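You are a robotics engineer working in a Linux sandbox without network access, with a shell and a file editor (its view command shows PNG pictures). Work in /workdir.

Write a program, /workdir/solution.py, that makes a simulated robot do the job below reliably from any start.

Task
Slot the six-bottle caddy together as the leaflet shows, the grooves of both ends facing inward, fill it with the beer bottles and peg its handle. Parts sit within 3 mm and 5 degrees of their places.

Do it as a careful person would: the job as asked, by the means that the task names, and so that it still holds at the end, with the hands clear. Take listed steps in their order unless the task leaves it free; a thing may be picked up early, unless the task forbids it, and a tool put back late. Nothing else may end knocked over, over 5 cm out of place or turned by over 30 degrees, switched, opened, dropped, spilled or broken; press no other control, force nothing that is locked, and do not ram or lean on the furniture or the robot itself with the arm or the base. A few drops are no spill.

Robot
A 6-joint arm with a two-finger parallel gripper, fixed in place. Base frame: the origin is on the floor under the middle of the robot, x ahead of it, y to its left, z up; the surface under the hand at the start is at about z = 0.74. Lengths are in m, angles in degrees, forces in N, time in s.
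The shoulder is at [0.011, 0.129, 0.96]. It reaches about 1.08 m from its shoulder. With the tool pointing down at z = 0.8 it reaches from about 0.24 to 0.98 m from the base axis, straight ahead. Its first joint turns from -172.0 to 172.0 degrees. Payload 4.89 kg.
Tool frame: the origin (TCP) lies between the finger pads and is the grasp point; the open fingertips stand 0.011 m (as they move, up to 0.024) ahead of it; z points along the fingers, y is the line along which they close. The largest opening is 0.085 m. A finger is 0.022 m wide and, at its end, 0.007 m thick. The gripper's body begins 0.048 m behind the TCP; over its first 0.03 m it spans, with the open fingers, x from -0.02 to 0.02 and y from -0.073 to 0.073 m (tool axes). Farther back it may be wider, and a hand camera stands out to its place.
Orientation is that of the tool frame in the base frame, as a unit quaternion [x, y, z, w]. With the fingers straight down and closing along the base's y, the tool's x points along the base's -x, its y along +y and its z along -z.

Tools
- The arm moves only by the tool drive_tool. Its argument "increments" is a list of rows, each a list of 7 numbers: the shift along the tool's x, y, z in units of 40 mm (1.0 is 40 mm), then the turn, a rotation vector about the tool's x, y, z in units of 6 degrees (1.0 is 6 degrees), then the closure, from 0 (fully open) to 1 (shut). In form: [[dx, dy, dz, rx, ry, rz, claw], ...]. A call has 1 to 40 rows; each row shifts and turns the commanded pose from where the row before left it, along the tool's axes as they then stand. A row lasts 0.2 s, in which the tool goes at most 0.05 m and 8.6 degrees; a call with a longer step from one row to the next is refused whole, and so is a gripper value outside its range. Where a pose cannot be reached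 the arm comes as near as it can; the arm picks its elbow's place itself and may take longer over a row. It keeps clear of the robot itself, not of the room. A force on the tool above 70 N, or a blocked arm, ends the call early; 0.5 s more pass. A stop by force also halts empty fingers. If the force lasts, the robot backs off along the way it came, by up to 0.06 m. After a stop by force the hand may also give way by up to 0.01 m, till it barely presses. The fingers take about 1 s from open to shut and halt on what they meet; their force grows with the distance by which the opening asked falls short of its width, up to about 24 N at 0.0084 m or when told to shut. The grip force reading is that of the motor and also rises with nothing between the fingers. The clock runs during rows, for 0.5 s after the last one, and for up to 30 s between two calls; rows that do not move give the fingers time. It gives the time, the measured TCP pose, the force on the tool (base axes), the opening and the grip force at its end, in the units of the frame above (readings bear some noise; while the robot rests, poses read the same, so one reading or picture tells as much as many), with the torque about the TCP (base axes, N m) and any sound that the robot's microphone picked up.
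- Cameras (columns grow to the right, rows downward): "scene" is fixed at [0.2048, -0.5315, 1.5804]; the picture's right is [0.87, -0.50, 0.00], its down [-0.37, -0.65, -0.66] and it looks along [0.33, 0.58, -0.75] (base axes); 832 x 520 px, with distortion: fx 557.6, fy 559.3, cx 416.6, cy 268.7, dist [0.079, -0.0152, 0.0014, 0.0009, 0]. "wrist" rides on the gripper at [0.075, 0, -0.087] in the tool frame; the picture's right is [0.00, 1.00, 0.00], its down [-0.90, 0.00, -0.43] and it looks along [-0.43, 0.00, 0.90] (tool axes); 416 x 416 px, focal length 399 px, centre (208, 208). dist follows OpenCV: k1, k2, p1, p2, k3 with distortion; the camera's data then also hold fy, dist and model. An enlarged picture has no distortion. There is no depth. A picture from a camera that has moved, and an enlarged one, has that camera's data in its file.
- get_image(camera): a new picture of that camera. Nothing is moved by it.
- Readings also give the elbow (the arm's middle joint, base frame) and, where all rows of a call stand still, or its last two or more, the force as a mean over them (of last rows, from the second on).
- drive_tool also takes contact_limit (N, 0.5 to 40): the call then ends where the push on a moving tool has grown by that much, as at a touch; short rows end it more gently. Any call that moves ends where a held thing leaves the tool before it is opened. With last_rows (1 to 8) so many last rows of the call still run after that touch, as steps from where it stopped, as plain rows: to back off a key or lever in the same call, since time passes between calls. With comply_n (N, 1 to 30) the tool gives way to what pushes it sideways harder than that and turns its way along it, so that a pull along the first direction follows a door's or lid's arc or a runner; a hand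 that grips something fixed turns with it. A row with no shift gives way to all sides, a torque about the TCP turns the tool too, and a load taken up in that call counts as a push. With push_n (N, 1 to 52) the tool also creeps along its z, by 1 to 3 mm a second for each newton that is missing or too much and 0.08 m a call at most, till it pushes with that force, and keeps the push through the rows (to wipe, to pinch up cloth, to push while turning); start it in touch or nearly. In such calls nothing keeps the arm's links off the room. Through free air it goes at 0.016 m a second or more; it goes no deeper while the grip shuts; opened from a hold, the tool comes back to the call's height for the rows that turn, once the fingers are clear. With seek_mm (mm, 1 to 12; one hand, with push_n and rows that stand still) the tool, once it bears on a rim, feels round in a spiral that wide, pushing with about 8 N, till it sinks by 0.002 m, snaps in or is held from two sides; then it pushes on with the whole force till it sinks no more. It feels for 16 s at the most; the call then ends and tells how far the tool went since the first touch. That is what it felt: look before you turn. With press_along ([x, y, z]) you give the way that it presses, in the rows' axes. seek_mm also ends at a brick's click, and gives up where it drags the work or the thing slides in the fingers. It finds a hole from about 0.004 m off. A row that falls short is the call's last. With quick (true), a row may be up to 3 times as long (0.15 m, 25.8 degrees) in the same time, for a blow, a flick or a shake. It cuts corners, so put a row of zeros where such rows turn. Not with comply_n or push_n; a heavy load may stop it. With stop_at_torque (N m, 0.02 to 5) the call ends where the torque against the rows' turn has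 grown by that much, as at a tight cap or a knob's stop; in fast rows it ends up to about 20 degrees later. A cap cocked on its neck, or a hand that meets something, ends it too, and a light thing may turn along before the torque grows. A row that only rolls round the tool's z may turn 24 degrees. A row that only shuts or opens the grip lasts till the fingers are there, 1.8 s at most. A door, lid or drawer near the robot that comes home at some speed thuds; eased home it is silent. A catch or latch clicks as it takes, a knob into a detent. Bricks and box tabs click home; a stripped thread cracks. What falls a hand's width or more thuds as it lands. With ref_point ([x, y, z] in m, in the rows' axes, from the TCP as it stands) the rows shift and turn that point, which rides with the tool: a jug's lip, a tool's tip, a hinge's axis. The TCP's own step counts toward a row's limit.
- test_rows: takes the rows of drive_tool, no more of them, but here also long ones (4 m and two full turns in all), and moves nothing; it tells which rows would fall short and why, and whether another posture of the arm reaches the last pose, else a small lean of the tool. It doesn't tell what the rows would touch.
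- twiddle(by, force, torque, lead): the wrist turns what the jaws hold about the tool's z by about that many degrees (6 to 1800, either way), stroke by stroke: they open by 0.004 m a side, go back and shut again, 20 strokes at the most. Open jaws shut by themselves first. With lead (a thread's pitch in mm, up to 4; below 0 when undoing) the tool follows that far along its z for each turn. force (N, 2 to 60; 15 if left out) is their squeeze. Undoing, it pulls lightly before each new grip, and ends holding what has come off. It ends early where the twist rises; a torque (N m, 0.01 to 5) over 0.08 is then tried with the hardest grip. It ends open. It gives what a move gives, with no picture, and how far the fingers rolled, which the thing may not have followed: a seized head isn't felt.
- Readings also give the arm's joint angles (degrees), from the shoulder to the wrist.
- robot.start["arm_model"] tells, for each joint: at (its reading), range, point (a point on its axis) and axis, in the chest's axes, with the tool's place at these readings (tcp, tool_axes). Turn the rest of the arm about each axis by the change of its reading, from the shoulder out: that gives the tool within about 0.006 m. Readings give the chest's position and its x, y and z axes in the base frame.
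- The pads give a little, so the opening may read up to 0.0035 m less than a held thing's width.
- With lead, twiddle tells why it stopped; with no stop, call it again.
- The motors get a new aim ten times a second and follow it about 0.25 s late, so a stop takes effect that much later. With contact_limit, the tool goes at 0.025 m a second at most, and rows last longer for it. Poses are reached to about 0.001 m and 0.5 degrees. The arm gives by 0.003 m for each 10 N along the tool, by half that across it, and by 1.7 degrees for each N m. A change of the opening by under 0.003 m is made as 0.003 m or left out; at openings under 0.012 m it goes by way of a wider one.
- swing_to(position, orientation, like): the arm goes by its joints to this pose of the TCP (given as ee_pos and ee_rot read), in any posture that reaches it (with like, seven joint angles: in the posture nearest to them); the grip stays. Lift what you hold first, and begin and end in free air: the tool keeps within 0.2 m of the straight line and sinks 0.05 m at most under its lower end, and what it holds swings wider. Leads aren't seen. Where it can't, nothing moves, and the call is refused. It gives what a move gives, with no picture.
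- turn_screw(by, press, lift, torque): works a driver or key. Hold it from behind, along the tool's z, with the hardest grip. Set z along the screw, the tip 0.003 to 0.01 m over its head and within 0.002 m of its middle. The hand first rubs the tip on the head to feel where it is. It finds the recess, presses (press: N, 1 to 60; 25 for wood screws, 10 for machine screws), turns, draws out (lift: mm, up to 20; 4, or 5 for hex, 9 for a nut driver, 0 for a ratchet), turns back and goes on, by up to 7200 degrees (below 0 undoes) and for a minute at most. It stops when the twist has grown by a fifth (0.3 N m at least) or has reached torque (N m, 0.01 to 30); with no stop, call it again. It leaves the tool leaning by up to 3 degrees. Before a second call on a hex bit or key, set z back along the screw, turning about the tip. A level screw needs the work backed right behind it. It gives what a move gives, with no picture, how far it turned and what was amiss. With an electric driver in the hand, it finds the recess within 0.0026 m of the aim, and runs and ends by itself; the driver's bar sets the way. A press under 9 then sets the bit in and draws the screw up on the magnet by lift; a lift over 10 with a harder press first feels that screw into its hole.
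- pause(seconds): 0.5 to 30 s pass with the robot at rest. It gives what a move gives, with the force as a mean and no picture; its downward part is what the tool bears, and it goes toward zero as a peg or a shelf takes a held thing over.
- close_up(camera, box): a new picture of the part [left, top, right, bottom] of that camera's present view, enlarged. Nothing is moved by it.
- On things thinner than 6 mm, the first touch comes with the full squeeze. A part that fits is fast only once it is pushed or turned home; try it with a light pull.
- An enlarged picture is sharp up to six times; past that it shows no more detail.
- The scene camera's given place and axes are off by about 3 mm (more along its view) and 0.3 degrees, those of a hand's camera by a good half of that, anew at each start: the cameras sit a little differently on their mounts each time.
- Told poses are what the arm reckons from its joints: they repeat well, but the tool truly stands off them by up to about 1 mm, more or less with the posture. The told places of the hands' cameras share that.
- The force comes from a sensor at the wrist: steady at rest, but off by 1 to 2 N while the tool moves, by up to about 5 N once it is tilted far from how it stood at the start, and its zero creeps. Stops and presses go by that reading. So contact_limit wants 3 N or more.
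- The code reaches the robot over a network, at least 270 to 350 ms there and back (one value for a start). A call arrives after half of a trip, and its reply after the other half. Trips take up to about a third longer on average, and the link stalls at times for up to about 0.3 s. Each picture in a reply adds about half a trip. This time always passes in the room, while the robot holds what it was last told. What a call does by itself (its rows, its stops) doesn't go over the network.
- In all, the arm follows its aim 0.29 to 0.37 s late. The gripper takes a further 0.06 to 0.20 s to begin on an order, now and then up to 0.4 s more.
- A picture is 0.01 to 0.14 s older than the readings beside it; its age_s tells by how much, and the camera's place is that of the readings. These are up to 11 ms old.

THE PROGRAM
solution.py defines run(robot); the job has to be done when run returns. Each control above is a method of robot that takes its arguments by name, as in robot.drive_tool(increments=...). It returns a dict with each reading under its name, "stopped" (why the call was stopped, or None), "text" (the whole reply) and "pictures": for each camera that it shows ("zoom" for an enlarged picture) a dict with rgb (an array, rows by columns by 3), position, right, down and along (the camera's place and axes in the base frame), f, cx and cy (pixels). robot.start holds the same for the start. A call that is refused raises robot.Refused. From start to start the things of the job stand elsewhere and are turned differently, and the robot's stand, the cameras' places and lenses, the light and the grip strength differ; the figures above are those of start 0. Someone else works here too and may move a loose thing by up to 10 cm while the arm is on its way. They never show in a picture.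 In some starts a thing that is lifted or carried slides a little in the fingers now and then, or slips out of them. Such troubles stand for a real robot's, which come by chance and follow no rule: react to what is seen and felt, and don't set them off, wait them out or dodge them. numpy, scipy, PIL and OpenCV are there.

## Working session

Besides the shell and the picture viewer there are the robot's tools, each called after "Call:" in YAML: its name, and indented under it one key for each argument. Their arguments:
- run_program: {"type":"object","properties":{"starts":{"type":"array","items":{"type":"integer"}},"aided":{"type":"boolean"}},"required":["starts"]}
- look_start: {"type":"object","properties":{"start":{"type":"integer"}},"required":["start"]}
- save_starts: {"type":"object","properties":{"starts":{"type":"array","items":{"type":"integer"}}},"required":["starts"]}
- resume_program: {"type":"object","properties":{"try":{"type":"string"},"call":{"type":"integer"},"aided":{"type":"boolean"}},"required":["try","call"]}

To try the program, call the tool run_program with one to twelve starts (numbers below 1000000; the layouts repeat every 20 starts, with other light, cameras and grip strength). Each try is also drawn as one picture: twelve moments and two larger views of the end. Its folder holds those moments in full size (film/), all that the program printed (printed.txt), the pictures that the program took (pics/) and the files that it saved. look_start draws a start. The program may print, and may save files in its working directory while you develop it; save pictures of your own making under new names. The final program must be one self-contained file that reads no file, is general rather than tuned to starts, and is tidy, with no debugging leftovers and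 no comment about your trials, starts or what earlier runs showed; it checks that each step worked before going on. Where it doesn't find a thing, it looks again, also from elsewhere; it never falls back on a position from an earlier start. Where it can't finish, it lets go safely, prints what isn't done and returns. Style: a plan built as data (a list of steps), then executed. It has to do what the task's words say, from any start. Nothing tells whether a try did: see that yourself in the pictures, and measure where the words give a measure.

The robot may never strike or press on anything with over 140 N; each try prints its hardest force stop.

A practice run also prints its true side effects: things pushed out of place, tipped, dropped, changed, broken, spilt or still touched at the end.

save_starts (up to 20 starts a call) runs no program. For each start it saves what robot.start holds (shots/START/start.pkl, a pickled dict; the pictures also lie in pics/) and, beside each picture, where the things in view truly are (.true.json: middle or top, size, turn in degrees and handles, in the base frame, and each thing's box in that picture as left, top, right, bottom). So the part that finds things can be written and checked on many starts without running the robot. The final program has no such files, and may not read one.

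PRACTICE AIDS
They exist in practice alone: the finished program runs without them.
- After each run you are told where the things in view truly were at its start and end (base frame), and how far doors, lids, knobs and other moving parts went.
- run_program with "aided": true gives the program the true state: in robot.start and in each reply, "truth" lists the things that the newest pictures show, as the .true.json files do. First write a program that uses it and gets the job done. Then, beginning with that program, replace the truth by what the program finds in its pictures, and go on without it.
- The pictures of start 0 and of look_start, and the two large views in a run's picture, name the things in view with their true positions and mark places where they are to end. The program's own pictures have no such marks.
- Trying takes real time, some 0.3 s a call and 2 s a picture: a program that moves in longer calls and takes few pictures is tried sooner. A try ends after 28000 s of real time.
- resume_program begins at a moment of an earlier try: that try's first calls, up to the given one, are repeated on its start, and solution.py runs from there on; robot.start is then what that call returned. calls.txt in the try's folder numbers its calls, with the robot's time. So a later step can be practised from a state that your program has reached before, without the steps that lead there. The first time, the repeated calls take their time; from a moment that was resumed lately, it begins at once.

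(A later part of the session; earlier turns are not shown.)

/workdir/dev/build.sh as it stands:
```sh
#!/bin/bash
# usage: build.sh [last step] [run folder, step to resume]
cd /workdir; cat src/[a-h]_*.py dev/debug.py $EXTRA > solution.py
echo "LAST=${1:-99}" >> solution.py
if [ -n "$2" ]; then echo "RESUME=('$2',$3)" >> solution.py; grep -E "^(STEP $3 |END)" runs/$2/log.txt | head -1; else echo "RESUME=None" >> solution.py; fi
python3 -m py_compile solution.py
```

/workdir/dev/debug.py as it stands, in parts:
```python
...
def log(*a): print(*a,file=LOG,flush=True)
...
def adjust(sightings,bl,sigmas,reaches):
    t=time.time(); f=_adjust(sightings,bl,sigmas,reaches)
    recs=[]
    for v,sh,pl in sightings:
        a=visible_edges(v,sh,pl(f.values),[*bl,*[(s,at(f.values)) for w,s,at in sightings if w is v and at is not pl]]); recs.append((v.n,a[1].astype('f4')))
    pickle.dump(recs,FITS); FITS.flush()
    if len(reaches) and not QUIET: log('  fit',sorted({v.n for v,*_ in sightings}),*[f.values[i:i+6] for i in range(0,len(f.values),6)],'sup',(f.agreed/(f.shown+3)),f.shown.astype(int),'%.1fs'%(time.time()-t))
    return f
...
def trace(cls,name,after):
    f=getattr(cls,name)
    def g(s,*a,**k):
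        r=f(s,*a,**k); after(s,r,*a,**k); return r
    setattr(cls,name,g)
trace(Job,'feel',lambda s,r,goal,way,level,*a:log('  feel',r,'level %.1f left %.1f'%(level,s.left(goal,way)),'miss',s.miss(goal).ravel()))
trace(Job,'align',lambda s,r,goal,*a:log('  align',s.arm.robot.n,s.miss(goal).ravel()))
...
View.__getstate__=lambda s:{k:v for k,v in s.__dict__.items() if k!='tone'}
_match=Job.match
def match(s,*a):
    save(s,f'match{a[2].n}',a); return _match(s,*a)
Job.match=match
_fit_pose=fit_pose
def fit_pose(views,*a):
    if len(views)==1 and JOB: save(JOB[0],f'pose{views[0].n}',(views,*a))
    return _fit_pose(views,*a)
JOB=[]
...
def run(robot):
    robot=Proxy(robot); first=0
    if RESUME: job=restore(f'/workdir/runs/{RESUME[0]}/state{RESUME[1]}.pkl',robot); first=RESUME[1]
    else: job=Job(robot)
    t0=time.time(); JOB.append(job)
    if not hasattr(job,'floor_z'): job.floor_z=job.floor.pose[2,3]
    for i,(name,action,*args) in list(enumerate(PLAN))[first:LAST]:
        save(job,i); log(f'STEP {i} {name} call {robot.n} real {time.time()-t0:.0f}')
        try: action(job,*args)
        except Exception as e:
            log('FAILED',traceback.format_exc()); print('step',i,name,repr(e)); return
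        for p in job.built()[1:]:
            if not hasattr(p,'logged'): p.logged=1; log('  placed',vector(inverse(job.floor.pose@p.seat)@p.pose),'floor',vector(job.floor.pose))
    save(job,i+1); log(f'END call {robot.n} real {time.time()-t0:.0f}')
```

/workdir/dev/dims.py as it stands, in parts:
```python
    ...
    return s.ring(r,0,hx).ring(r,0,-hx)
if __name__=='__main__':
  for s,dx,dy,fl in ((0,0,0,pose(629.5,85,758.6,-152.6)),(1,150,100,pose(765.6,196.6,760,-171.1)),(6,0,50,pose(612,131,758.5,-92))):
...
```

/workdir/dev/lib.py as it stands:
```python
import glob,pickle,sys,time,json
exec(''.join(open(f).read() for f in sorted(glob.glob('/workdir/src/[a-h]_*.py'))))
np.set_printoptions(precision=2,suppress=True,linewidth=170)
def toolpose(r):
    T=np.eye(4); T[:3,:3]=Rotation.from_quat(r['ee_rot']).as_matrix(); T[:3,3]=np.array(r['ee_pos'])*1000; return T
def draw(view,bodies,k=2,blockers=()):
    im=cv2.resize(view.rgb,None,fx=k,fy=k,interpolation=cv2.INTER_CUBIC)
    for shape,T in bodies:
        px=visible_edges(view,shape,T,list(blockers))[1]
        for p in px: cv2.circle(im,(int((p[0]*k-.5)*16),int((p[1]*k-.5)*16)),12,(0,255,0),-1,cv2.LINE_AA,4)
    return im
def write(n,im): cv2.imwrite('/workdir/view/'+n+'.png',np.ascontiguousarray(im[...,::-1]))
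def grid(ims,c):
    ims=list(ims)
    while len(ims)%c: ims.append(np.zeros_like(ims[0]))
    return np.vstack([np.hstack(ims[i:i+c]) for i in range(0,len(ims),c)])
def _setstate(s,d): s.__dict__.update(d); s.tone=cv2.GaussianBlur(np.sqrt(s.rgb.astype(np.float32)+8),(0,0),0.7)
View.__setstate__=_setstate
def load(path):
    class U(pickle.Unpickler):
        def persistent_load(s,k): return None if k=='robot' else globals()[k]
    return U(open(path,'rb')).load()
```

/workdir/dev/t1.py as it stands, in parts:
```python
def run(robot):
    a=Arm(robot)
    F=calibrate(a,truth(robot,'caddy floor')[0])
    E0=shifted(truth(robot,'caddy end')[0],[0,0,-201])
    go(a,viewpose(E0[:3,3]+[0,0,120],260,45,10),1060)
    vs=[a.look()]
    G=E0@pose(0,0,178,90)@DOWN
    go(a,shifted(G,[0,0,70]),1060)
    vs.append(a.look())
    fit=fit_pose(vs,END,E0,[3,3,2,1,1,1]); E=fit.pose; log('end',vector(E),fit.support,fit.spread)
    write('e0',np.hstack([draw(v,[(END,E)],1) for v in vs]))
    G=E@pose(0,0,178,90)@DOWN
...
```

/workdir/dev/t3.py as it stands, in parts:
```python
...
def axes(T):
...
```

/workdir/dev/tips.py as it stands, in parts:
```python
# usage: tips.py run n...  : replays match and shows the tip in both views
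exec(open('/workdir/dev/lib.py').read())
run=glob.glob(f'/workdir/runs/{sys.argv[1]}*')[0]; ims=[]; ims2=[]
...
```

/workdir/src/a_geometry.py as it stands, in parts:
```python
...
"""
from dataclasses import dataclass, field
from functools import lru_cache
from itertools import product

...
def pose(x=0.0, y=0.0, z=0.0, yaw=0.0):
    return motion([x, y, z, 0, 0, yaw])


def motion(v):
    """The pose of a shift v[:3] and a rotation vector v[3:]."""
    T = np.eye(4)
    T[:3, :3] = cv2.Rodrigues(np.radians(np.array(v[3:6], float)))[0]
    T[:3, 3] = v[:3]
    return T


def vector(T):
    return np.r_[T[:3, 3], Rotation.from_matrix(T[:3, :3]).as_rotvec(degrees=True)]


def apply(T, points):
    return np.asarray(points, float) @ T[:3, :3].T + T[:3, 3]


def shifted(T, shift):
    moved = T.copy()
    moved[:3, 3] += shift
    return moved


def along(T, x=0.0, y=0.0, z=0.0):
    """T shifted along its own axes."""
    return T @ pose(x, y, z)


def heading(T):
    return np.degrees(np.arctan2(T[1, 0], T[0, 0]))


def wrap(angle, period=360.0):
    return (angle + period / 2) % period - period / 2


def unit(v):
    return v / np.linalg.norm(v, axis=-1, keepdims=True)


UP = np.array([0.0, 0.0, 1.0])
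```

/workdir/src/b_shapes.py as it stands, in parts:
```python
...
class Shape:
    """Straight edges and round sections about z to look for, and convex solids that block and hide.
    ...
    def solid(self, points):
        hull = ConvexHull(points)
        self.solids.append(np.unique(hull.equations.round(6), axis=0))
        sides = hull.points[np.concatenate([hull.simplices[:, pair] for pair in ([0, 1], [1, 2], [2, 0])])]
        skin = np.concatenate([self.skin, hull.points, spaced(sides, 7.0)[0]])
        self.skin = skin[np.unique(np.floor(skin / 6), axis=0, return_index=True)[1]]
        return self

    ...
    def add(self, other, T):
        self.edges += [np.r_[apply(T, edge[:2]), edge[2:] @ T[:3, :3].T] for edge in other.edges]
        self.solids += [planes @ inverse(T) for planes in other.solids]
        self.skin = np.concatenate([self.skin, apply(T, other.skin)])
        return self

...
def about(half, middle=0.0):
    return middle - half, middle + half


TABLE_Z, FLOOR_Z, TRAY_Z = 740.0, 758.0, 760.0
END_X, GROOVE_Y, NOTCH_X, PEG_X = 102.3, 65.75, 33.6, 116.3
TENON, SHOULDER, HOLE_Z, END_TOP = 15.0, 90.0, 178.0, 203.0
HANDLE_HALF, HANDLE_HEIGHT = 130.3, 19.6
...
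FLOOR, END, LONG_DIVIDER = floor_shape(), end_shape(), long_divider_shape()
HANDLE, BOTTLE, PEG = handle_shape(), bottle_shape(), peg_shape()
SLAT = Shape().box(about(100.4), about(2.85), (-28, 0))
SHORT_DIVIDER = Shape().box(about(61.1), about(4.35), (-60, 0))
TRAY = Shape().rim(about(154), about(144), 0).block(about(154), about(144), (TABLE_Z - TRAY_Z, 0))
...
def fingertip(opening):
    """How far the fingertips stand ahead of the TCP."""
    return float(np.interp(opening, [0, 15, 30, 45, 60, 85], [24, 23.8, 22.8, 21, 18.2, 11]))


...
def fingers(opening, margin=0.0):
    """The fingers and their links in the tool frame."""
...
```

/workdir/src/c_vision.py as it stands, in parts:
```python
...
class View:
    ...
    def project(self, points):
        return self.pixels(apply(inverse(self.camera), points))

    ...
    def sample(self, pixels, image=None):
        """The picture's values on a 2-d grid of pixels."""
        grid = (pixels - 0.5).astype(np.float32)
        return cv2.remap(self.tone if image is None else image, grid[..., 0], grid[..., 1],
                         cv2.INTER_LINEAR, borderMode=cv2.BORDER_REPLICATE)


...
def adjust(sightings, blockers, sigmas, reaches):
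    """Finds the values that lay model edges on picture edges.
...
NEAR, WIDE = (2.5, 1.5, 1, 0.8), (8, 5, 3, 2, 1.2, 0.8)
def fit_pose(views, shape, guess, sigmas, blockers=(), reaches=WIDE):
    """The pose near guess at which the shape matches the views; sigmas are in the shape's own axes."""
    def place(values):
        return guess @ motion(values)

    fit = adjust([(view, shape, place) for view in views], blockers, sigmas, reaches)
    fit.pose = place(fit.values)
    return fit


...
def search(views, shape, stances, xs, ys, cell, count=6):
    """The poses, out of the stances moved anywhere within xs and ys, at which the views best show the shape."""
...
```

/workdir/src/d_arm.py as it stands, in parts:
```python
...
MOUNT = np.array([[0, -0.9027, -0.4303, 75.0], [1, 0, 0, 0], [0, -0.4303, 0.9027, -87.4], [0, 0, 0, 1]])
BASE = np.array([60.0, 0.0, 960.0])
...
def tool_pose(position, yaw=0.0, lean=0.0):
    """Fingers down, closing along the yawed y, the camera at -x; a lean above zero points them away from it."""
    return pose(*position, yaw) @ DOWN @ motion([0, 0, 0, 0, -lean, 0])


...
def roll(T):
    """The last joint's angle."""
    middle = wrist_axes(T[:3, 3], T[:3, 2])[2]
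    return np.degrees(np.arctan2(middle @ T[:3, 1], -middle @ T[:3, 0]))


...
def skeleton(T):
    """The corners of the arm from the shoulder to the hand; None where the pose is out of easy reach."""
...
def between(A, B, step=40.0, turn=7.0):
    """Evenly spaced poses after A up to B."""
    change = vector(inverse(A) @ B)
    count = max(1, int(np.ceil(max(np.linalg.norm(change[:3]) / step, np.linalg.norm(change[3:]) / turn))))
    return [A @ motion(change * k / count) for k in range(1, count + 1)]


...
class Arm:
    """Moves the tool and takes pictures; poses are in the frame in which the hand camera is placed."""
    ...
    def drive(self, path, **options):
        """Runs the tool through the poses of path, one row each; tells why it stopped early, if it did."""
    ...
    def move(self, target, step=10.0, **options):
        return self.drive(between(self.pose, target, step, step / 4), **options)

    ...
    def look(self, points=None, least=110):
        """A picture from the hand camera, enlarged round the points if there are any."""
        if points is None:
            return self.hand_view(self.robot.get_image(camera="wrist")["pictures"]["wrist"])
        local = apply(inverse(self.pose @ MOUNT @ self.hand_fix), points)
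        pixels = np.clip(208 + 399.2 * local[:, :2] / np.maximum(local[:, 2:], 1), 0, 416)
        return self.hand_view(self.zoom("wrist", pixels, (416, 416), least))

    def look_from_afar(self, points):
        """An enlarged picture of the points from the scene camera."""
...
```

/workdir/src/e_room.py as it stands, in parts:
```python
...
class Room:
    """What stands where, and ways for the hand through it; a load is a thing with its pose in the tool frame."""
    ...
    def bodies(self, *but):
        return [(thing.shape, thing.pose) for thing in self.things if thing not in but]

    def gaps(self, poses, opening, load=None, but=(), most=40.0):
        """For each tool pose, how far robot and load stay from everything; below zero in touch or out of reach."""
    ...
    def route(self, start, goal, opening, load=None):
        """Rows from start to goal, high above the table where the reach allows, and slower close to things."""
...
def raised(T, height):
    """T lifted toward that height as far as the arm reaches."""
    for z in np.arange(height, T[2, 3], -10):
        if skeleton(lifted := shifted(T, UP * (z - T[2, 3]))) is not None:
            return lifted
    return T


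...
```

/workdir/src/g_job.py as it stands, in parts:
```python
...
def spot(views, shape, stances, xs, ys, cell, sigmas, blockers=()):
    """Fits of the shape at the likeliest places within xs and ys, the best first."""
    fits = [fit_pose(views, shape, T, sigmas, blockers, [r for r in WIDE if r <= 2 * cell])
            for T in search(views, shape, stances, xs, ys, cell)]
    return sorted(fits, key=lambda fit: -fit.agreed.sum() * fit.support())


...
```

```bash
cd /workdir && cp -r src src_v1 && python3 - <<'E'
p='src/c_vision.py'; s=open(p).read()
s=s.replace('''    """The pose near guess at which the shape matches the views; sigmas are in the shape's own axes."""
    def place(values):
        return guess @ motion(values)

''','''    """The pose near guess at which the shape matches the views; sigmas are in level axes along its heading."""
    def place(values):
        return about_frame(levelled(guess), values) @ guess

''')
s+='''def spot(views, shape, stances, xs, ys, cell, sigmas, blockers=(), count=6):
    """Fits of the shape at the likeliest places within xs and ys, the best first."""
    fits = [fit_pose(views, shape, T, sigmas, blockers, [r for r in WIDE if r <= 2 * cell])
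            for T in search(views, shape, stances, xs, ys, cell, count)]
    return sorted(fits, key=lambda fit: -fit.agreed.sum() * fit.support())


'''
open(p,'w').write(s)
p='src/a_geometry.py'; s=open(p).read()
s=s.replace('''def wrap(angle, period=360.0):
    return (angle + period / 2) % period - period / 2
''','''def levelled(T):
    return pose(*T[:3, 3], heading(T))


def about_frame(frame, v):
    """The motion v, given in that frame, as one in the base frame."""
    return frame @ motion(v) @ inverse(frame)
''')
s=s.replace("from dataclasses import dataclass, field","from dataclasses import dataclass")
open(p,'w').write(s)
E
cat > src/f_parts.py <<'E'
# ---------------------------------------------------------------- the parts

@dataclass(eq=False)
class Kind:
    """How one kind of part is handled."""
    name: str
    shape: Shape
    width: float      # between the pads
    opening: float    # of the fingers as they come and go
    grips: list       # tool poses in the part's frame, the best first
    turns: tuple      # turns about z that leave the part the same
    lift: float       # takes it clear of its tray
    tips: np.ndarray  # its leading corners
    push: float       # seats it, in N

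    def turned(self, T):
        return [T @ pose(yaw=turn) for turn in self.turns]

    def loose(self, sigmas):
        """The sigmas of a fit, without the turn that a round part does not show."""
        return (*sigmas[:5], sigmas[5] * (self.turns is not ROUND))


def grips(x, depth, leans, yaws=(0,)):
    """Tool poses with the fingertips that deep below the part's origin."""
    return [along(tool_pose([x, 0, -depth], yaw, lean), z=-fingertip(10)) for lean in leans for yaw in yaws]


def corner_grips(leans):
    """Tool poses that take a lying peg's head with the pads' lowest corners, leaning so far once it is upright."""
    return [along(tool_pose([5, 0, -7], 0, lean), x=11, z=-fingertip(10)) for lean in leans]


def corners(xs, ys, z):
    return np.array(list(product(xs, ys, [z])), float)


ROUND, LEANS = tuple(range(0, 360, 30)), (0, -15, 15, -28, 28)
ENDS = Kind("end", END, 12, 34, grips(0, 42 - END_TOP, (*LEANS, -40, 40), (90, -90)), (0,), 26,
            corners([0], about(45), -TENON), 10)
MAPLE, RED = (Kind(name, SLAT, 6, 22, grips(-28, 15, LEANS), (0, 180), 16, corners(about(100), [0], -28), 5)
              for name in ("maple slat", "red slat"))
LONG = Kind("long divider", LONG_DIVIDER, 9, 26, grips(15, 24, LEANS), (0, 180), 16, corners(about(93), [0], -66), 8)
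SHORT = Kind("short divider", SHORT_DIVIDER, 9, 18, grips(20, 12, (-25,)) + grips(-20, 12, (25,)), (0, 180), 16,
             corners(about(40), [0], -60), 5)
BOTTLES = Kind("bottle", BOTTLE, 26.5, 48, grips(0, 22, LEANS), ROUND, 14, corners([0], [0], -166), 8)
HANDLES = Kind("handle", HANDLE, 14.6, 26, grips(-22, 15, (25, 12, 0)) + grips(-22, 15, (0, -15), (180,)), (0, 180), 20,
               corners([HANDLE_HALF], [0], -HANDLE_HEIGHT / 2), 0)
PEGS = Kind("peg", PEG, 13, 28, grips(0, 10, (0,)) + corner_grips((45, 55, 35, 65)), ROUND, 26,
            corners([0], [0], -43.5), 12)
SECOND_HOLDS = grips(HANDLE_HALF - 65, 15, (0, -15, 15), (180,)) + grips(HANDLE_HALF - 65, 15, (15, 0))

# What each tray holds, in the frame of the middle of its top.
BOARD_TRAY = ([(MAPLE, pose(41, y, 19)) for y in range(-102, 69, 34)]
              + [(LONG, pose(-138, 0, 57, 90)), (SHORT, pose(-94, -73, 51, 90)), (SHORT, pose(-94, 73, 51, 90)),
                 (ENDS, pose(59, 118, 0, -90))])
BOTTLE_TRAY = ([(BOTTLES, pose(x, y, 160)) for y in (18, -58) for x in (-101, -1, 99)]
               + [(HANDLES, pose(-1, 121, 29)), (ENDS, pose(59, -126, 0, 90))])
PEG_HOLES = [pose(x, 78, 28) for x in (-51, 49)]


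def assembly(members):
    """One shape out of (shape, pose) pairs."""
    whole = Shape()
    for shape, T in members:
        whole.add(shape, T)
    return whole


E
cat > src/g1_site.py <<'E'
# ---------------------------------------------------------------- moving and seeing

class Trouble(Exception):
    """A step did not work out."""


class Missing(Trouble):
    """A thing is not where it was last known to be."""

    def __init__(self, thing, text):
        super().__init__(text)
        self.thing = thing


# How far a fit may move a thing: three shifts and three turns.
FLAT, AT_REST = (6, 6, 0.5, 0, 0, 3), (1.5, 1.5, 0.3, 0.1, 0.1, 0.5)
IN_HAND, SLID = (1, 0.8, 0.4, 0.2, 0.6, 0.2), (5, 1, 5, 0.3, 4, 0.3)
CADDY, SCENE = (1.5, 1.5, 0.7, 0.08, 0.08, 1), (1.5, 1.5, 1.5, 0.12, 0.12, 0.12)
SIDES = ((0, 0), (60, 0), (-60, 0), (0, -25), (120, 0), (-120, 0))


def vantage(target, distance, yaw, lean=0.0):
    """The tool pose that has the target a little above the middle of the hand camera's picture."""
    T = tool_pose([0, 0, 0], yaw, lean)
    camera = T @ MOUNT
    return shifted(T, target - unit(camera[:3, 2] - 0.15 * camera[:3, 1]) * distance - camera[:3, 3])


class Site:
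    """The arm, what it holds and what it knows of the table."""

    def __init__(self, robot):
        self.arm, self.room = Arm(robot), Room()
        self.floor, self.floor_z, self.trays, self.load = None, FLOOR_Z, [], None

    def spare(self, kind):
        return [thing for thing in self.room.things if thing.kind is kind and thing.seat is None]

    def built(self, *kinds):
        return [thing for thing in self.room.things if thing.seat is not None and (thing.kind in kinds or not kinds)]

    def check(self, stopped):
        """Passes on why a move stopped, unless the part has gone from the fingers."""
        if self.load:
            part, hold = self.load
            if self.arm.width < part.kind.width / 2:
                self.load = None
                raise Missing(part, f"the {part.kind.name} slipped out of the fingers")
            part.pose = self.arm.pose @ hold
        return stopped

    def go(self, goal):
        path = self.room.route(self.arm.pose, goal, self.arm.width, self.load)
        if path is None:
            raise Trouble("no clear way for the hand")
        if self.check(self.arm.drive(path)):
            raise Trouble("the hand met something on its way")

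    def shift(self, offset, step=10.0, **options):
        return self.check(self.arm.shift(offset, step, **options))

    def visit(self, target, distance, stances):
        """Takes the hand to each of those vantage poses, given as (yaw, lean), that it can get to."""
        for stance in stances:
            T = vantage(target, distance, *stance)
            if self.room.gaps([T], self.arm.width, self.load)[0] > 20 and \
                    self.room.route(self.arm.pose, T, self.arm.width, self.load):
                self.go(T)
                yield

    def survey(self):
        """Finds the floor and both trays with what they hold."""
        arm, views = self.arm, []
        self.room, self.trays = Room(), []
        for y in sorted((-280, 90, 460), reverse=bool(arm.pose[1, 3] > 90)):
            self.go(tool_pose([430, y, 1190]))
            views.append(arm.look())
        area = (400, 950), (-550, 700), 4
        fit = spot(views, FLOOR, [pose(z=FLOOR_Z, yaw=a) for a in range(0, 180, 3)], *area, FLAT)[0]
        if fit.support() < 0.4:
            raise Trouble("the caddy's floor was not found")
        outward = fit.pose[:3, 0] @ (fit.pose[:3, 3] - BASE) > 0
        self.floor = self.room.add(FLOOR, fit.pose @ pose(yaw=0 if outward else 180), None, np.eye(4))
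        self.room.add(LEAFLET, pose(*fit.pose[:2, 3], TABLE_Z))
        stocks = []
        for contents in (BOARD_TRAY, BOTTLE_TRAY):
            filled = assembly([(TRAY, np.eye(4))] + [(kind.shape, T) for kind, T in contents if kind is not ENDS])
            fit = spot(views, filled, [pose(z=TRAY_Z, yaw=a) for a in range(0, 360, 3)], *area, FLAT)[0]
            if fit.support() < 0.3:
                raise Trouble("a tray was not found")
            self.trays.append(self.room.add(TRAY, fit.pose))
            stocks.append((filled, [(self.room.add(kind.shape, fit.pose @ T, kind), T) for kind, T in contents]))
        self.calibrate()
        for view in views:
            view.camera = view.told @ arm.hand_fix
        for tray, (filled, stock) in zip(self.trays, stocks):
            guess = pose(*tray.pose[:2, 3], self.floor_z + TRAY_Z - FLOOR_Z, heading(tray.pose))
            tray.pose = fit_pose(views, filled, guess, (3, 3, 0.1, 0, 0, 1)).pose
            for part, T in stock:
                part.pose = tray.pose @ T
        for T in PEG_HOLES:
            self.room.add(PEG, self.trays[1].pose @ T, PEGS)
        self.tell_slats(views)

    def tell_slats(self, views):
        """The two reddest slats are the red ones."""
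        def redness(slat):
            points = apply(slat.pose, corners(np.linspace(-80, 80, 9), [0], 0))
            view = min(views, key=lambda v: np.linalg.norm(v.camera[:3, 3] - slat.pose[:3, 3]))
            red, green, blue = np.median(view.sample(view.project(points)[None])[0], axis=0)
            return red / (green + blue)

        for slat in sorted(self.spare(MAPLE), key=redness)[-2:]:
            slat.kind = RED

    def calibrate(self):
        """Finds how both cameras truly sit, from the floor seen from several sides."""
        arm, floor = self.arm, self.floor.pose
        others = self.room.bodies(self.floor)
        sides = ((340, 0, -25), (430, 60, 18), (370, 100, 0), (370, 0, 0), (430, -60, 18), (370, -100, 0))
        views = [arm.look(apply(floor, FLOOR.skin))
                 for distance, *stance in sides for _ in self.visit(floor[:3, 3], distance, [stance])]

        def seen_by(view):
            return lambda v: view.camera @ inverse(view.told @ motion(v[6:])) @ floor @ motion(v[:6])

        fit = adjust([(view, FLOOR, seen_by(view)) for view in views], others,
                     (5, 5, 2, 0.05, 0.05, 3, 2, 2, 2, 0.25, 0.25, 0.25), WIDE)
        if len(views) < 3 or min(map(fit.support, range(len(views)))) < 0.4:
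            raise Trouble("the caddy's floor has moved")
        arm.hand_fix, floor = motion(fit.values[6:]), floor @ motion(fit.values[:6])
        self.floor.pose, self.floor_z = floor, floor[2, 3]
        self.go(tool_pose([380, -np.sign(arm.scene["position"][1]) * 250, 1150]))
        arm.scene_fix = np.eye(4)
        view = arm.look_from_afar(apply(floor, FLOOR.skin * 1.2))
        fit = spot([view], FLOOR, [shifted(floor, -floor[:3, 3] * [1, 1, 0])], about(25, floor[0, 3]),
                   about(25, floor[1, 3]), 2, (3, 3, 3, 0.3, 0.3, 0.3), others)[0]
        if fit.support() < 0.4:
            raise Trouble("the caddy's floor has moved")
        arm.scene_fix = floor @ inverse(fit.pose)

    def caddy(self, *but):
        """The caddy as far as it is built, as one shape, and everything else."""
        members = [thing for thing in self.built() if thing not in but and thing.kind is not BOTTLES]
        shape = assembly((thing.shape, inverse(self.floor.pose) @ thing.pose) for thing in members)
        return shape, self.room.bodies(*but, *members)

    def move_caddy(self, floor):
        change = floor @ inverse(self.floor.pose)
        for thing in self.built():
            thing.pose = change @ thing.pose

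    def sight(self, *loose):
        """Measures the caddy, the held part and the loose (thing, sigmas) against each other with both cameras.

        Tells for each loose thing how well it was seen.
        """
        near = self.arm.look()
        self.check(None)
        loose = list(loose) + ([(self.load[0], IN_HAND)] if self.load else [])
        points = np.concatenate([apply(thing.pose, thing.shape.skin) for thing, _ in [(self.floor, None), *loose]])
        return self.match(loose, near, self.arm.look_from_afar(points))

    def match(self, loose, near, far):
        things = [thing for thing, _ in loose]
        caddy, others = self.caddy(*things)
        floor = pose(*self.floor.pose[:2, 3], self.floor_z, heading(self.floor.pose))
        pivots = [levelled(thing.pose) for thing in things]
        if self.load:
            pivots[-1] = along(self.arm.pose, z=14)

        def placer(k, pivot, start):
            return lambda v: about_frame(pivot, v[6 * k:6 * k + 6]) @ start

        def from_afar(place):
            return lambda v: about_frame(floor, v[:6]) @ place(v)

        shapes = [caddy] + [thing.shape for thing in things]
        places = [placer(k, *pair) for k, pair in enumerate([(floor, floor), *zip(pivots, (t.pose for t in things))], 1)]
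        sightings = [sighting for shape, place in zip(shapes, places)
                     for sighting in ((near, shape, place), (far, shape, from_afar(place)))]
        sigmas = np.concatenate([SCENE, CADDY, *(thing.kind.loose(s) for thing, s in loose)])
        fit = adjust(sightings, others, sigmas, (3, *NEAR))
        wider = np.r_[sigmas[:-6], things[-1].kind.loose(SLID)] if self.load else sigmas
        other = adjust(sightings, others, wider, (12, *WIDE))
        gain = (other.agreed - fit.agreed).reshape(-1, 2).sum(1) / (fit.shown.reshape(-1, 2).sum(1) + 40)
        if gain.sum() > 0.1:
            fit = other
        if fit.support(slice(2)) < 0.6:
            raise Missing(self.floor, "the caddy is not where it was")
        poses = [place(fit.values) for place in places]
        self.move_caddy(poses[0])
        for thing, T in zip(things, poses[1:]):
            thing.pose = T
        if self.load:
            self.load = things[-1], inverse(self.arm.pose) @ poses[-1]
        return [fit.support(slice(2 * k, 2 * k + 2)) for k in range(1, len(shapes))]

    def find_caddy(self):
        """Looks for the caddy round its last place, from one side after another."""
        arm, floor = self.arm, self.floor.pose
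        stances = [pose(z=self.floor_z, yaw=heading(floor) + a) for a in range(-45, 46, 3)]
        for _ in self.visit(floor[:3, 3], 520, SIDES):
            caddy, others = self.caddy()
            views = [arm.look(), arm.look_from_afar(apply(floor, caddy.skin * [2, 2.4, 1]))]
            fit = spot(views, caddy, stances, about(140, floor[0, 3]), about(140, floor[1, 3]), 3, FLAT, others)[0]
            if fit.support() > 0.55:
                return self.move_caddy(fit.pose)
        raise Trouble("the caddy was not found again")

    def find_peg(self, peg):
        """Looks for a peg that stands or lies on the table, round its last place and then round its tray."""
        arm, tray = self.arm, self.trays[1].pose
        level = self.floor_z + TABLE_Z - FLOOR_Z
        stances = [pose(z=level + 43.5)] + [pose(z=level + 6.5, yaw=a) @ motion([0, 0, 0, 0, 90, 0]) for a in range(0, 360, 20)]
        ring = [apply(tray, [x, y, 0]) for x, y in ((0, -170), (170, -150), (180, 0), (170, 150), (-170, -150), (-180, 0),
                                                    (-170, 150), (0, 170))]
        for x, y, _ in ring:
            for _ in islice(self.visit(np.array([x, y, level]), 400, SIDES), 1):
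                view, others = arm.look(), self.room.bodies(peg, self.room.things[0])
                for fit in spot([view], PEG, stances, about(130, x), about(130, y), 2, FLAT, others, 8):
                    if self.is_peg(view, fit) and self.confirm_peg(peg, fit.pose):
                        return
        raise Trouble("a peg was not found")


E
cat > src/g2_job.py <<'E'
# ---------------------------------------------------------------- fitting a part

DOWNWARD, FORWARD = np.array([0.0, 0.0, -1.0]), np.array([1.0, 0.0, 0.0])
STANDOFF, HOVER, FREE = 45.0, 5.0, np.inf


class Guesses:
    """Where an opening may truly be, as shifts and turns of the seat, narrowed down by tries that missed."""

    def __init__(self, tips, way, play):
        rng = np.random.default_rng(0)
        scatter = rng.normal(size=(600, 4)) * rng.choice([0.45, 0.9], size=(600, 1))
        scatter[0] = 0
        scale = np.where(np.isfinite(play), np.clip(np.array(play) / 0.55, 1, 3), 0)
        self.tips, self.play = tips, play
        self.offsets = np.column_stack([scatter[:, :3] * scale, scatter[:, 3:] * 0.2 * way])
        self.places = np.array([apply(motion(v), tips) for v in self.offsets])
        self.weights = np.ones(len(scatter))

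    def fits(self, place, tips=slice(None)):
        return np.all(np.abs(self.places - place)[:, tips] < self.play, axis=(1, 2))

    def best(self):
        if np.all(self.weights == 1):
            return np.eye(4)
        return motion(self.offsets[np.argmax([self.weights @ self.fits(place) for place in self.places])])

    def missed(self, T, blamed):
        place = apply(T, self.tips)
        self.weights = self.weights * np.where(self.fits(place), 0.2, np.where(self.fits(place, blamed), 0.4, 0.99))


class Fitting:
    """Brings the held part along a straight way to its seat on a base; left is how far it still has to go."""

    def __init__(self, site, base, seat, way):
        self.site, self.arm, self.base, self.seat, self.way = site, site.arm, base, seat, way
        self.part, self.felt = site.load[0], np.eye(4)

    def goal(self, left=0.0):
        return along(self.base.pose @ self.seat @ self.felt, *(-self.way * left))

    def direction(self):
        return self.goal()[:3, :3] @ self.way

    def miss(self, left=0.0):
        """Where each leading corner of the part is from its place, in the seat's axes."""
        tips = self.part.kind.tips
        return apply(inverse(self.goal(left)) @ self.arm.pose @ self.site.load[1], tips) - tips

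    def left(self):
        return -self.miss().mean(0) @ self.way

    def sight(self):
        self.site.sight(*([] if self.base is self.site.floor else [(self.base, AT_REST)]))

    def align(self, left, play):
        """Brings the part in line with its seat, that far short of it.

        The arm leaves out small steps and lands a little off its aim, anew each time. So each
        correction goes by way of a larger step, and later ones only nudge the aim.
        """
        arm, tips, shifts, turns = self.arm, self.part.kind.tips, 0, 0
        for attempt in range(12):
            allowed = np.clip(0.35 * np.array(play), 0.18, 1.0) * (1.3 + 0.1 * attempt)
            miss, place = self.miss(left), arm.pose @ self.site.load[1]
            tilt = vector(inverse(self.goal()) @ place)[3:]
            twisted = np.abs(tilt).max() > 0.45 or np.any(np.abs(miss - miss.mean(0)) > 0.8 * allowed)
            if not twisted and np.all(np.abs(miss) <= allowed):
                return
            turns += twisted
            change = -np.r_[miss.mean(0) / (1 + shifts), tilt * twisted / np.clip(turns, 1, 3)]
            shifts = min(shifts + 1, 2) if np.linalg.norm(miss.mean(0)) < 2 else 0
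            pivot = self.goal()
            pivot[:3, 3] = apply(place, tips).mean(0)
            detour = np.r_[1.3 * (self.way == 0) - 2 * self.way, self.way * twisted]
            tool, aside = (about_frame(pivot, change + extra) @ arm.pose for extra in (0, detour))
            self.site.check(arm.drive(between(arm.pose, aside, 4, 1.5) + [aside, tool, tool]))
            if twisted:
                arm.look(apply(place, tips))

    def feel(self, level):
        """Steps past an edge that is met that far from the seat; gives the corners that bear on it, if any."""
        arm, direction = self.arm, self.direction()
        force, torque = arm.force, arm.torque
        for left in (level - 3, level - 9)[:1 + (level > 12)]:
            self.site.shift(direction * max(1.5, self.left() - left), 5)
            twist = (arm.torque - torque) @ arm.pose[:3, 1]
            if (force - arm.force) @ direction > 2.5 or abs(twist) > 0.1:
                levers = apply(self.part.pose, self.part.kind.tips) - arm.pose[:3, 3]
                blamed = np.flatnonzero(np.cross(direction, levers) @ arm.pose[:3, 1] * twist > 0)
                return list(blamed if len(blamed) else range(len(levers)))
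        return []

    def thread(self, level, play):
        """Gets the part past an edge that it meets that far from its seat and that leaves it this play."""
        guesses = Guesses(self.part.kind.tips, self.way, play)
        self.advance(level + HOVER)
        for _ in range(14):
            self.sight()
            self.felt = guesses.best()
            self.align(level + HOVER, play)
            tried = inverse(self.base.pose @ self.seat) @ self.part.pose
            blamed = self.feel(level)
            if not blamed:
                return
            guesses.missed(tried, blamed)
            self.site.shift(self.direction() * (self.left() - level - HOVER), 3)
        raise Trouble(f"the {self.part.kind.name} does not go in")

    def advance(self, left, past=0.0, limit=4.0):
        """Moves the part straight on till it is that far from its seat, or up to past farther till it meets something."""
        start, now, last = self.arm.pose, self.left(), max(left, 3)
        if now > left + 2.5 or past:
            marks = np.r_[np.linspace(now, last, int(max(now - last, 0) / 4) + 2)[1:], np.arange(last - 1.5, left - past - 0.1, -1.5)]
            self.site.check(self.arm.drive([shifted(start, self.direction() * (now - mark)) for mark in marks if mark < now],
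                                           contact_limit=limit))
        if self.left() > left + 3:
            raise Trouble(f"the {self.part.kind.name} caught on its way")


def centred(hold, planned):
    """The hold once the pads have centred the part and turned it parallel to them."""
    change = vector(hold @ inverse(planned))
    return motion(change * [1, 0, 1, 0, 1, 0]) @ planned


class Job(Site):
    """The kinds of step that the plan is made of."""

    def stances(self, part, poses, grip, way, lefts):
        """Those poses of a part at which the hand fits, and along the way that leads to them; the roomiest first."""
        kind, found = part.kind, []
        for T in poses:
            tools = [shifted(T @ grip, -left * (way if way is DOWNWARD else T[:3, :3] @ way)) for left in np.linspace(*lefts, 6)]
            if skeleton(tools[0]) is not None:
                coming = [along(tools[0], z=-back) for back in (0, STANDOFF / 2, STANDOFF)]
                gap = min(self.room.gaps(coming, kind.opening, but=[part], most=8).min(),
                          self.room.gaps(tools, kind.width, but=[part], most=8).min())
                if gap > 0.8:
                    found.append((abs(roll(tools[0])) / 60 - gap, T))
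        return [T for _, T in sorted(found, key=lambda pair: pair[0])]

    def choose(self, kind, seats, way, lefts):
        """A part of that kind, the pose to think of it in and a grip, for which every move is possible."""
        parts = sorted(self.spare(kind), key=lambda part: -np.linalg.norm(part.pose[:2, 3]))
        for grip, part in product(kind.grips, parts):
            starts = self.stances(part, kind.turned(part.pose), grip, DOWNWARD, (0, kind.lift))[:2]
            for start, end in product(starts, self.stances(part, seats, grip, way, lefts)[:2] if starts else ()):
                if self.room.route(shifted(start @ grip, UP * kind.lift), along(end, *(-way * lefts[1])) @ grip,
                                   kind.width, (part, inverse(grip))):
                    return part, start, grip
        raise Trouble(f"no way to bring the {kind.name} to its place")

    def take(self, part, grip, sigmas=FLAT):
        """Looks at the part from close by and shuts the fingers on it."""
        arm, kind = self.arm, part.kind
        if abs(arm.width - kind.opening) > 3:
            arm.grip(kind.opening)
        self.go(along(part.pose @ grip, z=-STANDOFF))
        for back, reaches in ((STANDOFF, WIDE), (0, NEAR)):
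            if not back and arm.move(part.pose @ grip, 5, contact_limit=6):
                raise Missing(part, f"the fingers met something at the {kind.name}")
            others = self.room.bodies(part, *self.trays)
            fit = fit_pose([arm.look()], kind.shape, part.pose, kind.loose(sigmas), others, reaches)
            if fit.support() < 0.35:
                raise Missing(part, f"the {kind.name} is not where it was")
            part.pose = fit.pose
        arm.grip(0)
        if abs(arm.width - kind.width) > 3.5:
            raise Missing(part, f"the fingers missed the {kind.name}")
        self.load = part, centred(inverse(arm.pose) @ part.pose, inverse(grip))

    def let_go(self):
        part, self.load = self.load[0], None
        self.arm.grip(part.kind.opening)
        self.arm.move(along(self.arm.pose, z=-STANDOFF), 8)

    def bring(self, kind, base, seats, way, lefts):
        """Takes a part, unless one is held, and brings it to where its way into one of the seats begins."""
        if not self.load:
            part, start, grip = self.choose(kind, [base.pose @ seat for seat in seats], way, lefts)
            part.pose = start
            self.take(part, grip)
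            self.shift(UP * kind.lift, 4)
        part, hold = self.load
        ends = self.stances(part, [base.pose @ seat for seat in seats], inverse(hold), way, lefts)
        if not ends:
            raise Trouble(f"no room for the hand at the place of the {kind.name}")
        fitting = Fitting(self, base, inverse(base.pose) @ ends[0], way)
        hover = fitting.goal(lefts[1])
        top = max(apply(thing.pose, thing.shape.skin)[:, 2].max() for thing in self.built())
        rise = top + 12 - apply(hover, part.shape.skin)[:, 2].min()
        if rise > 15:
            self.go(raised(hover @ inverse(hold), (hover @ inverse(hold))[2, 3] + rise))
            fitting.sight()
        self.go(fitting.goal(lefts[1]) @ inverse(self.load[1]))
        return fitting

    def place(self, kind, seat, gates, base=None):
        """Lowers a part of that kind to its seat, past the gates: (distance from the seat, play) pairs."""
        fitting = self.bring(kind, base or self.floor, kind.turned(seat), DOWNWARD, (0, gates[0][0] + HOVER + 1))
        for gate in gates:
            fitting.thread(*gate)
        fitting.advance(0, 8, kind.push)
        self.settle(fitting)

    def settle(self, fitting):
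        """Lets go of the part and makes sure that it sits in its place."""
        part, seat = fitting.part, fitting.base.pose @ fitting.seat
        self.let_go()
        part.pose = seat @ pose(*(inverse(seat) @ part.pose)[:2, 3])
        part.seat = inverse(self.floor.pose) @ seat
        support, = self.sight((part, AT_REST))
        if support < 0.4:
            part.seat = None
            raise Missing(part, f"the {part.kind.name} does not sit in its place")

    def start_handle(self, gate):
        """Pushes the handle through one end until it balances there."""
        seats = HANDLES.turned(pose(z=HOLE_Z + HANDLE_HEIGHT / 2))
        fitting = self.bring(HANDLES, self.floor, seats, FORWARD, (END_X, gate[0] + HOVER + 1))
        fitting.thread(*gate)
        fitting.advance(END_X)
        self.let_go()
        fitting.part.seat = fitting.seat

    def finish_handle(self, gate):
        """Takes the handle between the ends and pushes it on through the other one."""
        handle, = self.built(HANDLES)
        if not self.load:
            left = -(inverse(self.floor.pose @ handle.seat) @ handle.pose)[0, 3]
            fitting = [grip for grip in SECOND_HOLDS
                       if self.stances(handle, [self.floor.pose @ handle.seat], grip, FORWARD, (0, left))
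                       and self.stances(handle, [handle.pose], grip, DOWNWARD, (0, 0))]
            if not fitting:
                raise Trouble("no room for the hand on the handle")
            self.sight((handle, (2, 0.5, 0.5, 0.5, 4, 1)))
            self.take(handle, fitting[0], (2, 0.5, 0.3, 0, 0.3, 0.5))
        fitting = Fitting(self, self.floor, handle.seat, FORWARD)
        fitting.sight()
        fitting.align(fitting.left(), (FREE, 1.5, 1.5))
        fitting.thread(*gate)
        fitting.advance(0)
        self.sight(*[(end, (0.3, 0.3, 0.1, 0.1, 2, 0.2)) for end in self.built(ENDS)])
        self.settle(fitting)

    def peg(self, outward, gate):
        """Sets a peg in the handle's hole at the far or the near end."""
        handle, = self.built(HANDLES)
        side = np.sign(handle.pose[:3, 0] @ self.floor.pose[:3, 0]) * outward
        self.place(PEGS, pose(side * PEG_X, 0, 28), [gate], handle)


E
rm src/g_job.py
cat > src/h_plan.py <<'E'
# ---------------------------------------------------------------- the plan

# The leaflet stands behind the caddy and leans back; this wedge, placed by the caddy's floor, holds it.
LEAFLET = Shape().solid([(x, y, z) for y in about(230) for x, z in ((145, 0), (400, 0), (210, 250), (400, 250))])


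def slats(kind, layer):
    return [(kind.name, Job.place, kind, pose(0, y, 28 * layer), [(SHOULDER - 28 * (layer - 1), (0.9, 0.55, FREE))])
            for y in about(GROOVE_Y)]


PLAN = [
    ("find the parts", Job.survey),
    *[("end", Job.place, ENDS, pose(x, 0, 0, yaw), [(TENON, (0.55, 0.9, FREE))]) for x, yaw in ((END_X, 180), (-END_X, 0))],
    *slats(MAPLE, 1), *slats(RED, 2), *slats(MAPLE, 3),
    ("long divider", Job.place, LONG, pose(0, 0, 60), [(END_TOP + 6, (3, FREE, FREE)), (6, (0.7, 0.5, FREE))]),
    *[("short divider", Job.place, SHORT, pose(x, 0, 60, 90), [(84, (1.1, FREE, FREE)), (30, (0.75, 0.75, FREE))])
      for x in about(NOTCH_X)],
    *[("bottle", Job.place, BOTTLES, pose(x, y, 166), [(165, (3, 3, FREE)), (84, (2.5, 2.5, FREE))])
      for x in (2 * NOTCH_X, 0, -2 * NOTCH_X) for y in about(NOTCH_X)],
    ("handle, first end", Job.start_handle, (END_X + 6 + HANDLE_HALF, (FREE, 0.7, 0.8))),
    ("handle, second end", Job.finish_handle, (HANDLE_HALF - END_X + 6, (FREE, 0.7, 0.8))),
    *[("peg", Job.peg, outward, (15.5, (0.55, 0.55, FREE))) for outward in (1, -1)],
]


E
sed -i 's/from itertools import product/from itertools import islice, product/' src/a_geometry.py
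sed -i 's/\[a-h\]_\*/[a-h]*/' dev/build.sh dev/lib.py
python3 - <<'E'
p='dev/debug.py'; s=open(p).read()
a=s.index("trace(Job,'feel'"); b=s.index("NAMED=")
s=s[:a]+'''trace(Fitting,'feel',lambda s,r,level:log('  feel',[int(i) for i in r],'level %.1f left %.1f'%(level,s.left()),'miss',s.miss().ravel(),'felt',vector(s.felt)))
trace(Fitting,'align',lambda s,r,left,*a:log('  align',s.arm.robot.n,s.miss(left).ravel()))
trace(Fitting,'advance',lambda s,r,left,*a:log('  advance %.1f -> %.1f'%(left,s.left())))
trace(Job,'choose',lambda s,r,*a:log('  choose',r[1][:3,3],'grip',[i for i,g in enumerate(r[0].kind.grips) if g is r[2]],'roll',round(roll(r[1]@r[2]))))
'''+s[b:]
s=s.replace("_match=Job.match","_match=Site.match").replace("Job.match=match","Site.match=match").replace("f'match{a[2].n}'","f'match{a[1].n}'")
s=s.replace("*[f.values[i:i+6] for i in range(0,len(f.values),6)]","*[f.values[i:i+6] for i in range(6*(len(f.values)>12 or len(sightings)==2),len(f.values),6)]")
s=s.replace("    if not hasattr(job,'floor_z'): job.floor_z=job.floor.pose[2,3]\n","")
s=s.replace("def fit_pose(views,*a):\n    if len(views)==1 and JOB:","def fit_pose(views,*a):\n    if len(views)==1 and JOB and sys._getframe(1).f_code.co_name!='<listcomp>' and sys._getframe(1).f_code.co_name!='spot':")
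open(p,'w').write(s)
E
cat > dev/feas.py <<'E'
exec(open('/workdir/dev/lib.py').read())
def layout(n):
    tr={}
    for f in glob.glob(f'/workdir/shots/{n}/pics/*.true.json'):
        for t in json.load(open(f))['things']: tr[t['name'],tuple(t['centre'])]=t
    P=lambda t,z:pose(t['centre'][0]*1000,t['centre'][1]*1000,z,t['yaw'])
    fl=[P(t,758) for (k,_),t in tr.items() if k=='caddy floor'][0]
    ends=sorted([P(t,760) for (k,_),t in tr.items() if k=='caddy end'],key=lambda T:-T[1,3])
    pegs=[t for (k,_),t in tr.items() if 'peg' in k and t['centre'][2]<.765]
    return fl,[e@inverse(L[-1][1]) for e,L in zip(ends,(BOARD_TRAY,BOTTLE_TRAY))],pegs
def world(n):
    fl,trays,pegs=layout(n); j=Job.__new__(Job); j.room=Room(); j.load=None; j.trays=[]; j.pegs=pegs
    if fl[:3,0]@(fl[:3,3]-BASE)<0: fl=fl@pose(yaw=180)
    j.floor=j.room.add(FLOOR,fl,None,np.eye(4)); j.room.add(LEAFLET,pose(*fl[:2,3],TABLE_Z))
    for T,L in zip(trays,(BOARD_TRAY,BOTTLE_TRAY)):
        j.trays.append(j.room.add(TRAY,T))
        for i,(k,X) in enumerate(L): j.room.add(k.shape,T@X,RED if k is MAPLE and i in(2,5) else k)
    for X in PEG_HOLES: j.room.add(PEG,trays[1]@X,PEGS)
    return j
def attempt(j,kind,seats,way,lefts):
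    try: part,start,grip=j.choose(kind,seats,way,lefts)
    except Trouble: return 'X',j.spare(kind)[0],seats[0]
    return str([g is grip for g in kind.grips].index(True)),part,j.stances(part,seats,grip,way,lefts)[0]
if __name__=='__main__':
  quick=sys.argv[1]=='q'
  for n in map(int,sys.argv[1+quick:]):
    j=world(n); t0=time.time(); out=[]; F=j.floor.pose
    for name,act,*a in PLAN[1:]:
        if act is Job.place:
            kind,seat,gates=a
            r,part,end=('.',j.spare(kind)[0],F@seat) if quick else attempt(j,kind,kind.turned(F@seat),DOWNWARD,(0,gates[0][0]+6))
        elif act is Job.start_handle:
            r,part,end=attempt(j,HANDLES,HANDLES.turned(F@pose(z=HOLE_Z+9.8)),FORWARD,(END_X,a[0][0]+6)); H=end; r='H'+r+'(%d)'%heading(H)
        elif act is Job.finish_handle:
            r=[str(i) for i,g in enumerate(SECOND_HOLDS) if j.stances(part,[H],g,FORWARD,(0,END_X)) and j.stances(part,[along(H,-END_X)],g,DOWNWARD,(0,0))]; r='h'+(''.join(r) or 'X')
            for t,p in zip(j.pegs,j.spare(PEGS)):
                c=np.array(t['centre'])*1000
                p.pose=pose(*c[:2],783.5) if not t['tilt'] else pose(*c[:2],746.5,t['yaw'])@motion([0,0,0,0,90,0])@pose(z=21.7)
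        else:
            r,part,end=attempt(j,PEGS,PEGS.turned(F@pose(a[0]*PEG_X,0,HOLE_Z+9.8+28)),DOWNWARD,(0,21.5))
        out.append(r); part.pose=end; part.seat=inverse(F)@end
    print(n,vector(F)[[0,1,5]].round(),' '.join(out),'%.0fs'%(time.time()-t0),flush=True)
E
python3 dev/feas.py q $(seq 0 19)
```

```text
0 [628.  85.  27.] . . . . . . . . . . . . . . . . . H0(26) h01234 0 0 1s
1 [765. 198.   9.] . . . . . . . . . . . . . . . . . H0(9) h34 0 0 1s
2 [706.  80.  93.] . . . . . . . . . . . . . . . . . H0(-87) h01234 0 0 1s
3 [653.  70.  16.] . . . . . . . . . . . . . . . . . H1(15) h01234 0 0 1s
4 [748. 140.  92.] . . . . . . . . . . . . . . . . . H0(-88) h01234 0 1 1s
5 [758. 101.   2.] . . . . . . . . . . . . . . . . . H0(2) h34 0 0 1s
6 [612. 131.  88.] . . . . . . . . . . . . . . . . . H0(88) h01234 0 0 1s
7 [642. 180.  81.] . . . . . . . . . . . . . . . . . H0(81) h01234 0 0 1s
8 [705.  60.  11.] . . . . . . . . . . . . . . . . . H1(11) h01234 0 0 1s
9 [738. 189.  88.] . . . . . . . . . . . . . . . . . H0(88) h01234 0 0 1s
10 [750. 134.  82.] . . . . . . . . . . . . . . . . . H0(82) h01234 0 0 1s
11 [760.  34.  85.] . . . . . . . . . . . . . . . . . H0(-95) h01234 0 1 1s
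12 [700.  37. -80.] . . . . . . . . . . . . . . . . . H0(-80) h01234 0 0 1s
13 [591. 142.  -4.] . . . . . . . . . . . . . . . . . H1(-4) h34 0 1 1s
14 [701. 119.  91.] . . . . . . . . . . . . . . . . . H0(-89) h01234 0 0 1s
15 [773.  65.  -6.] . . . . . . . . . . . . . . . . . H0(-6) h34 0 0 1s
16 [710. 184.  87.] . . . . . . . . . . . . . . . . . H0(87) h01234 0 0 1s
17 [644. 192.  94.] . . . . . . . . . . . . . . . . . H0(93) h01234 0 0 1s
18 [700.  78.   7.] . . . . . . . . . . . . . . . . . H1(6) h34 0 0 1s
19 [661. 138.  88.] . . . . . . . . . . . . . . . . . H0(88) h01234 0 0 1s
```

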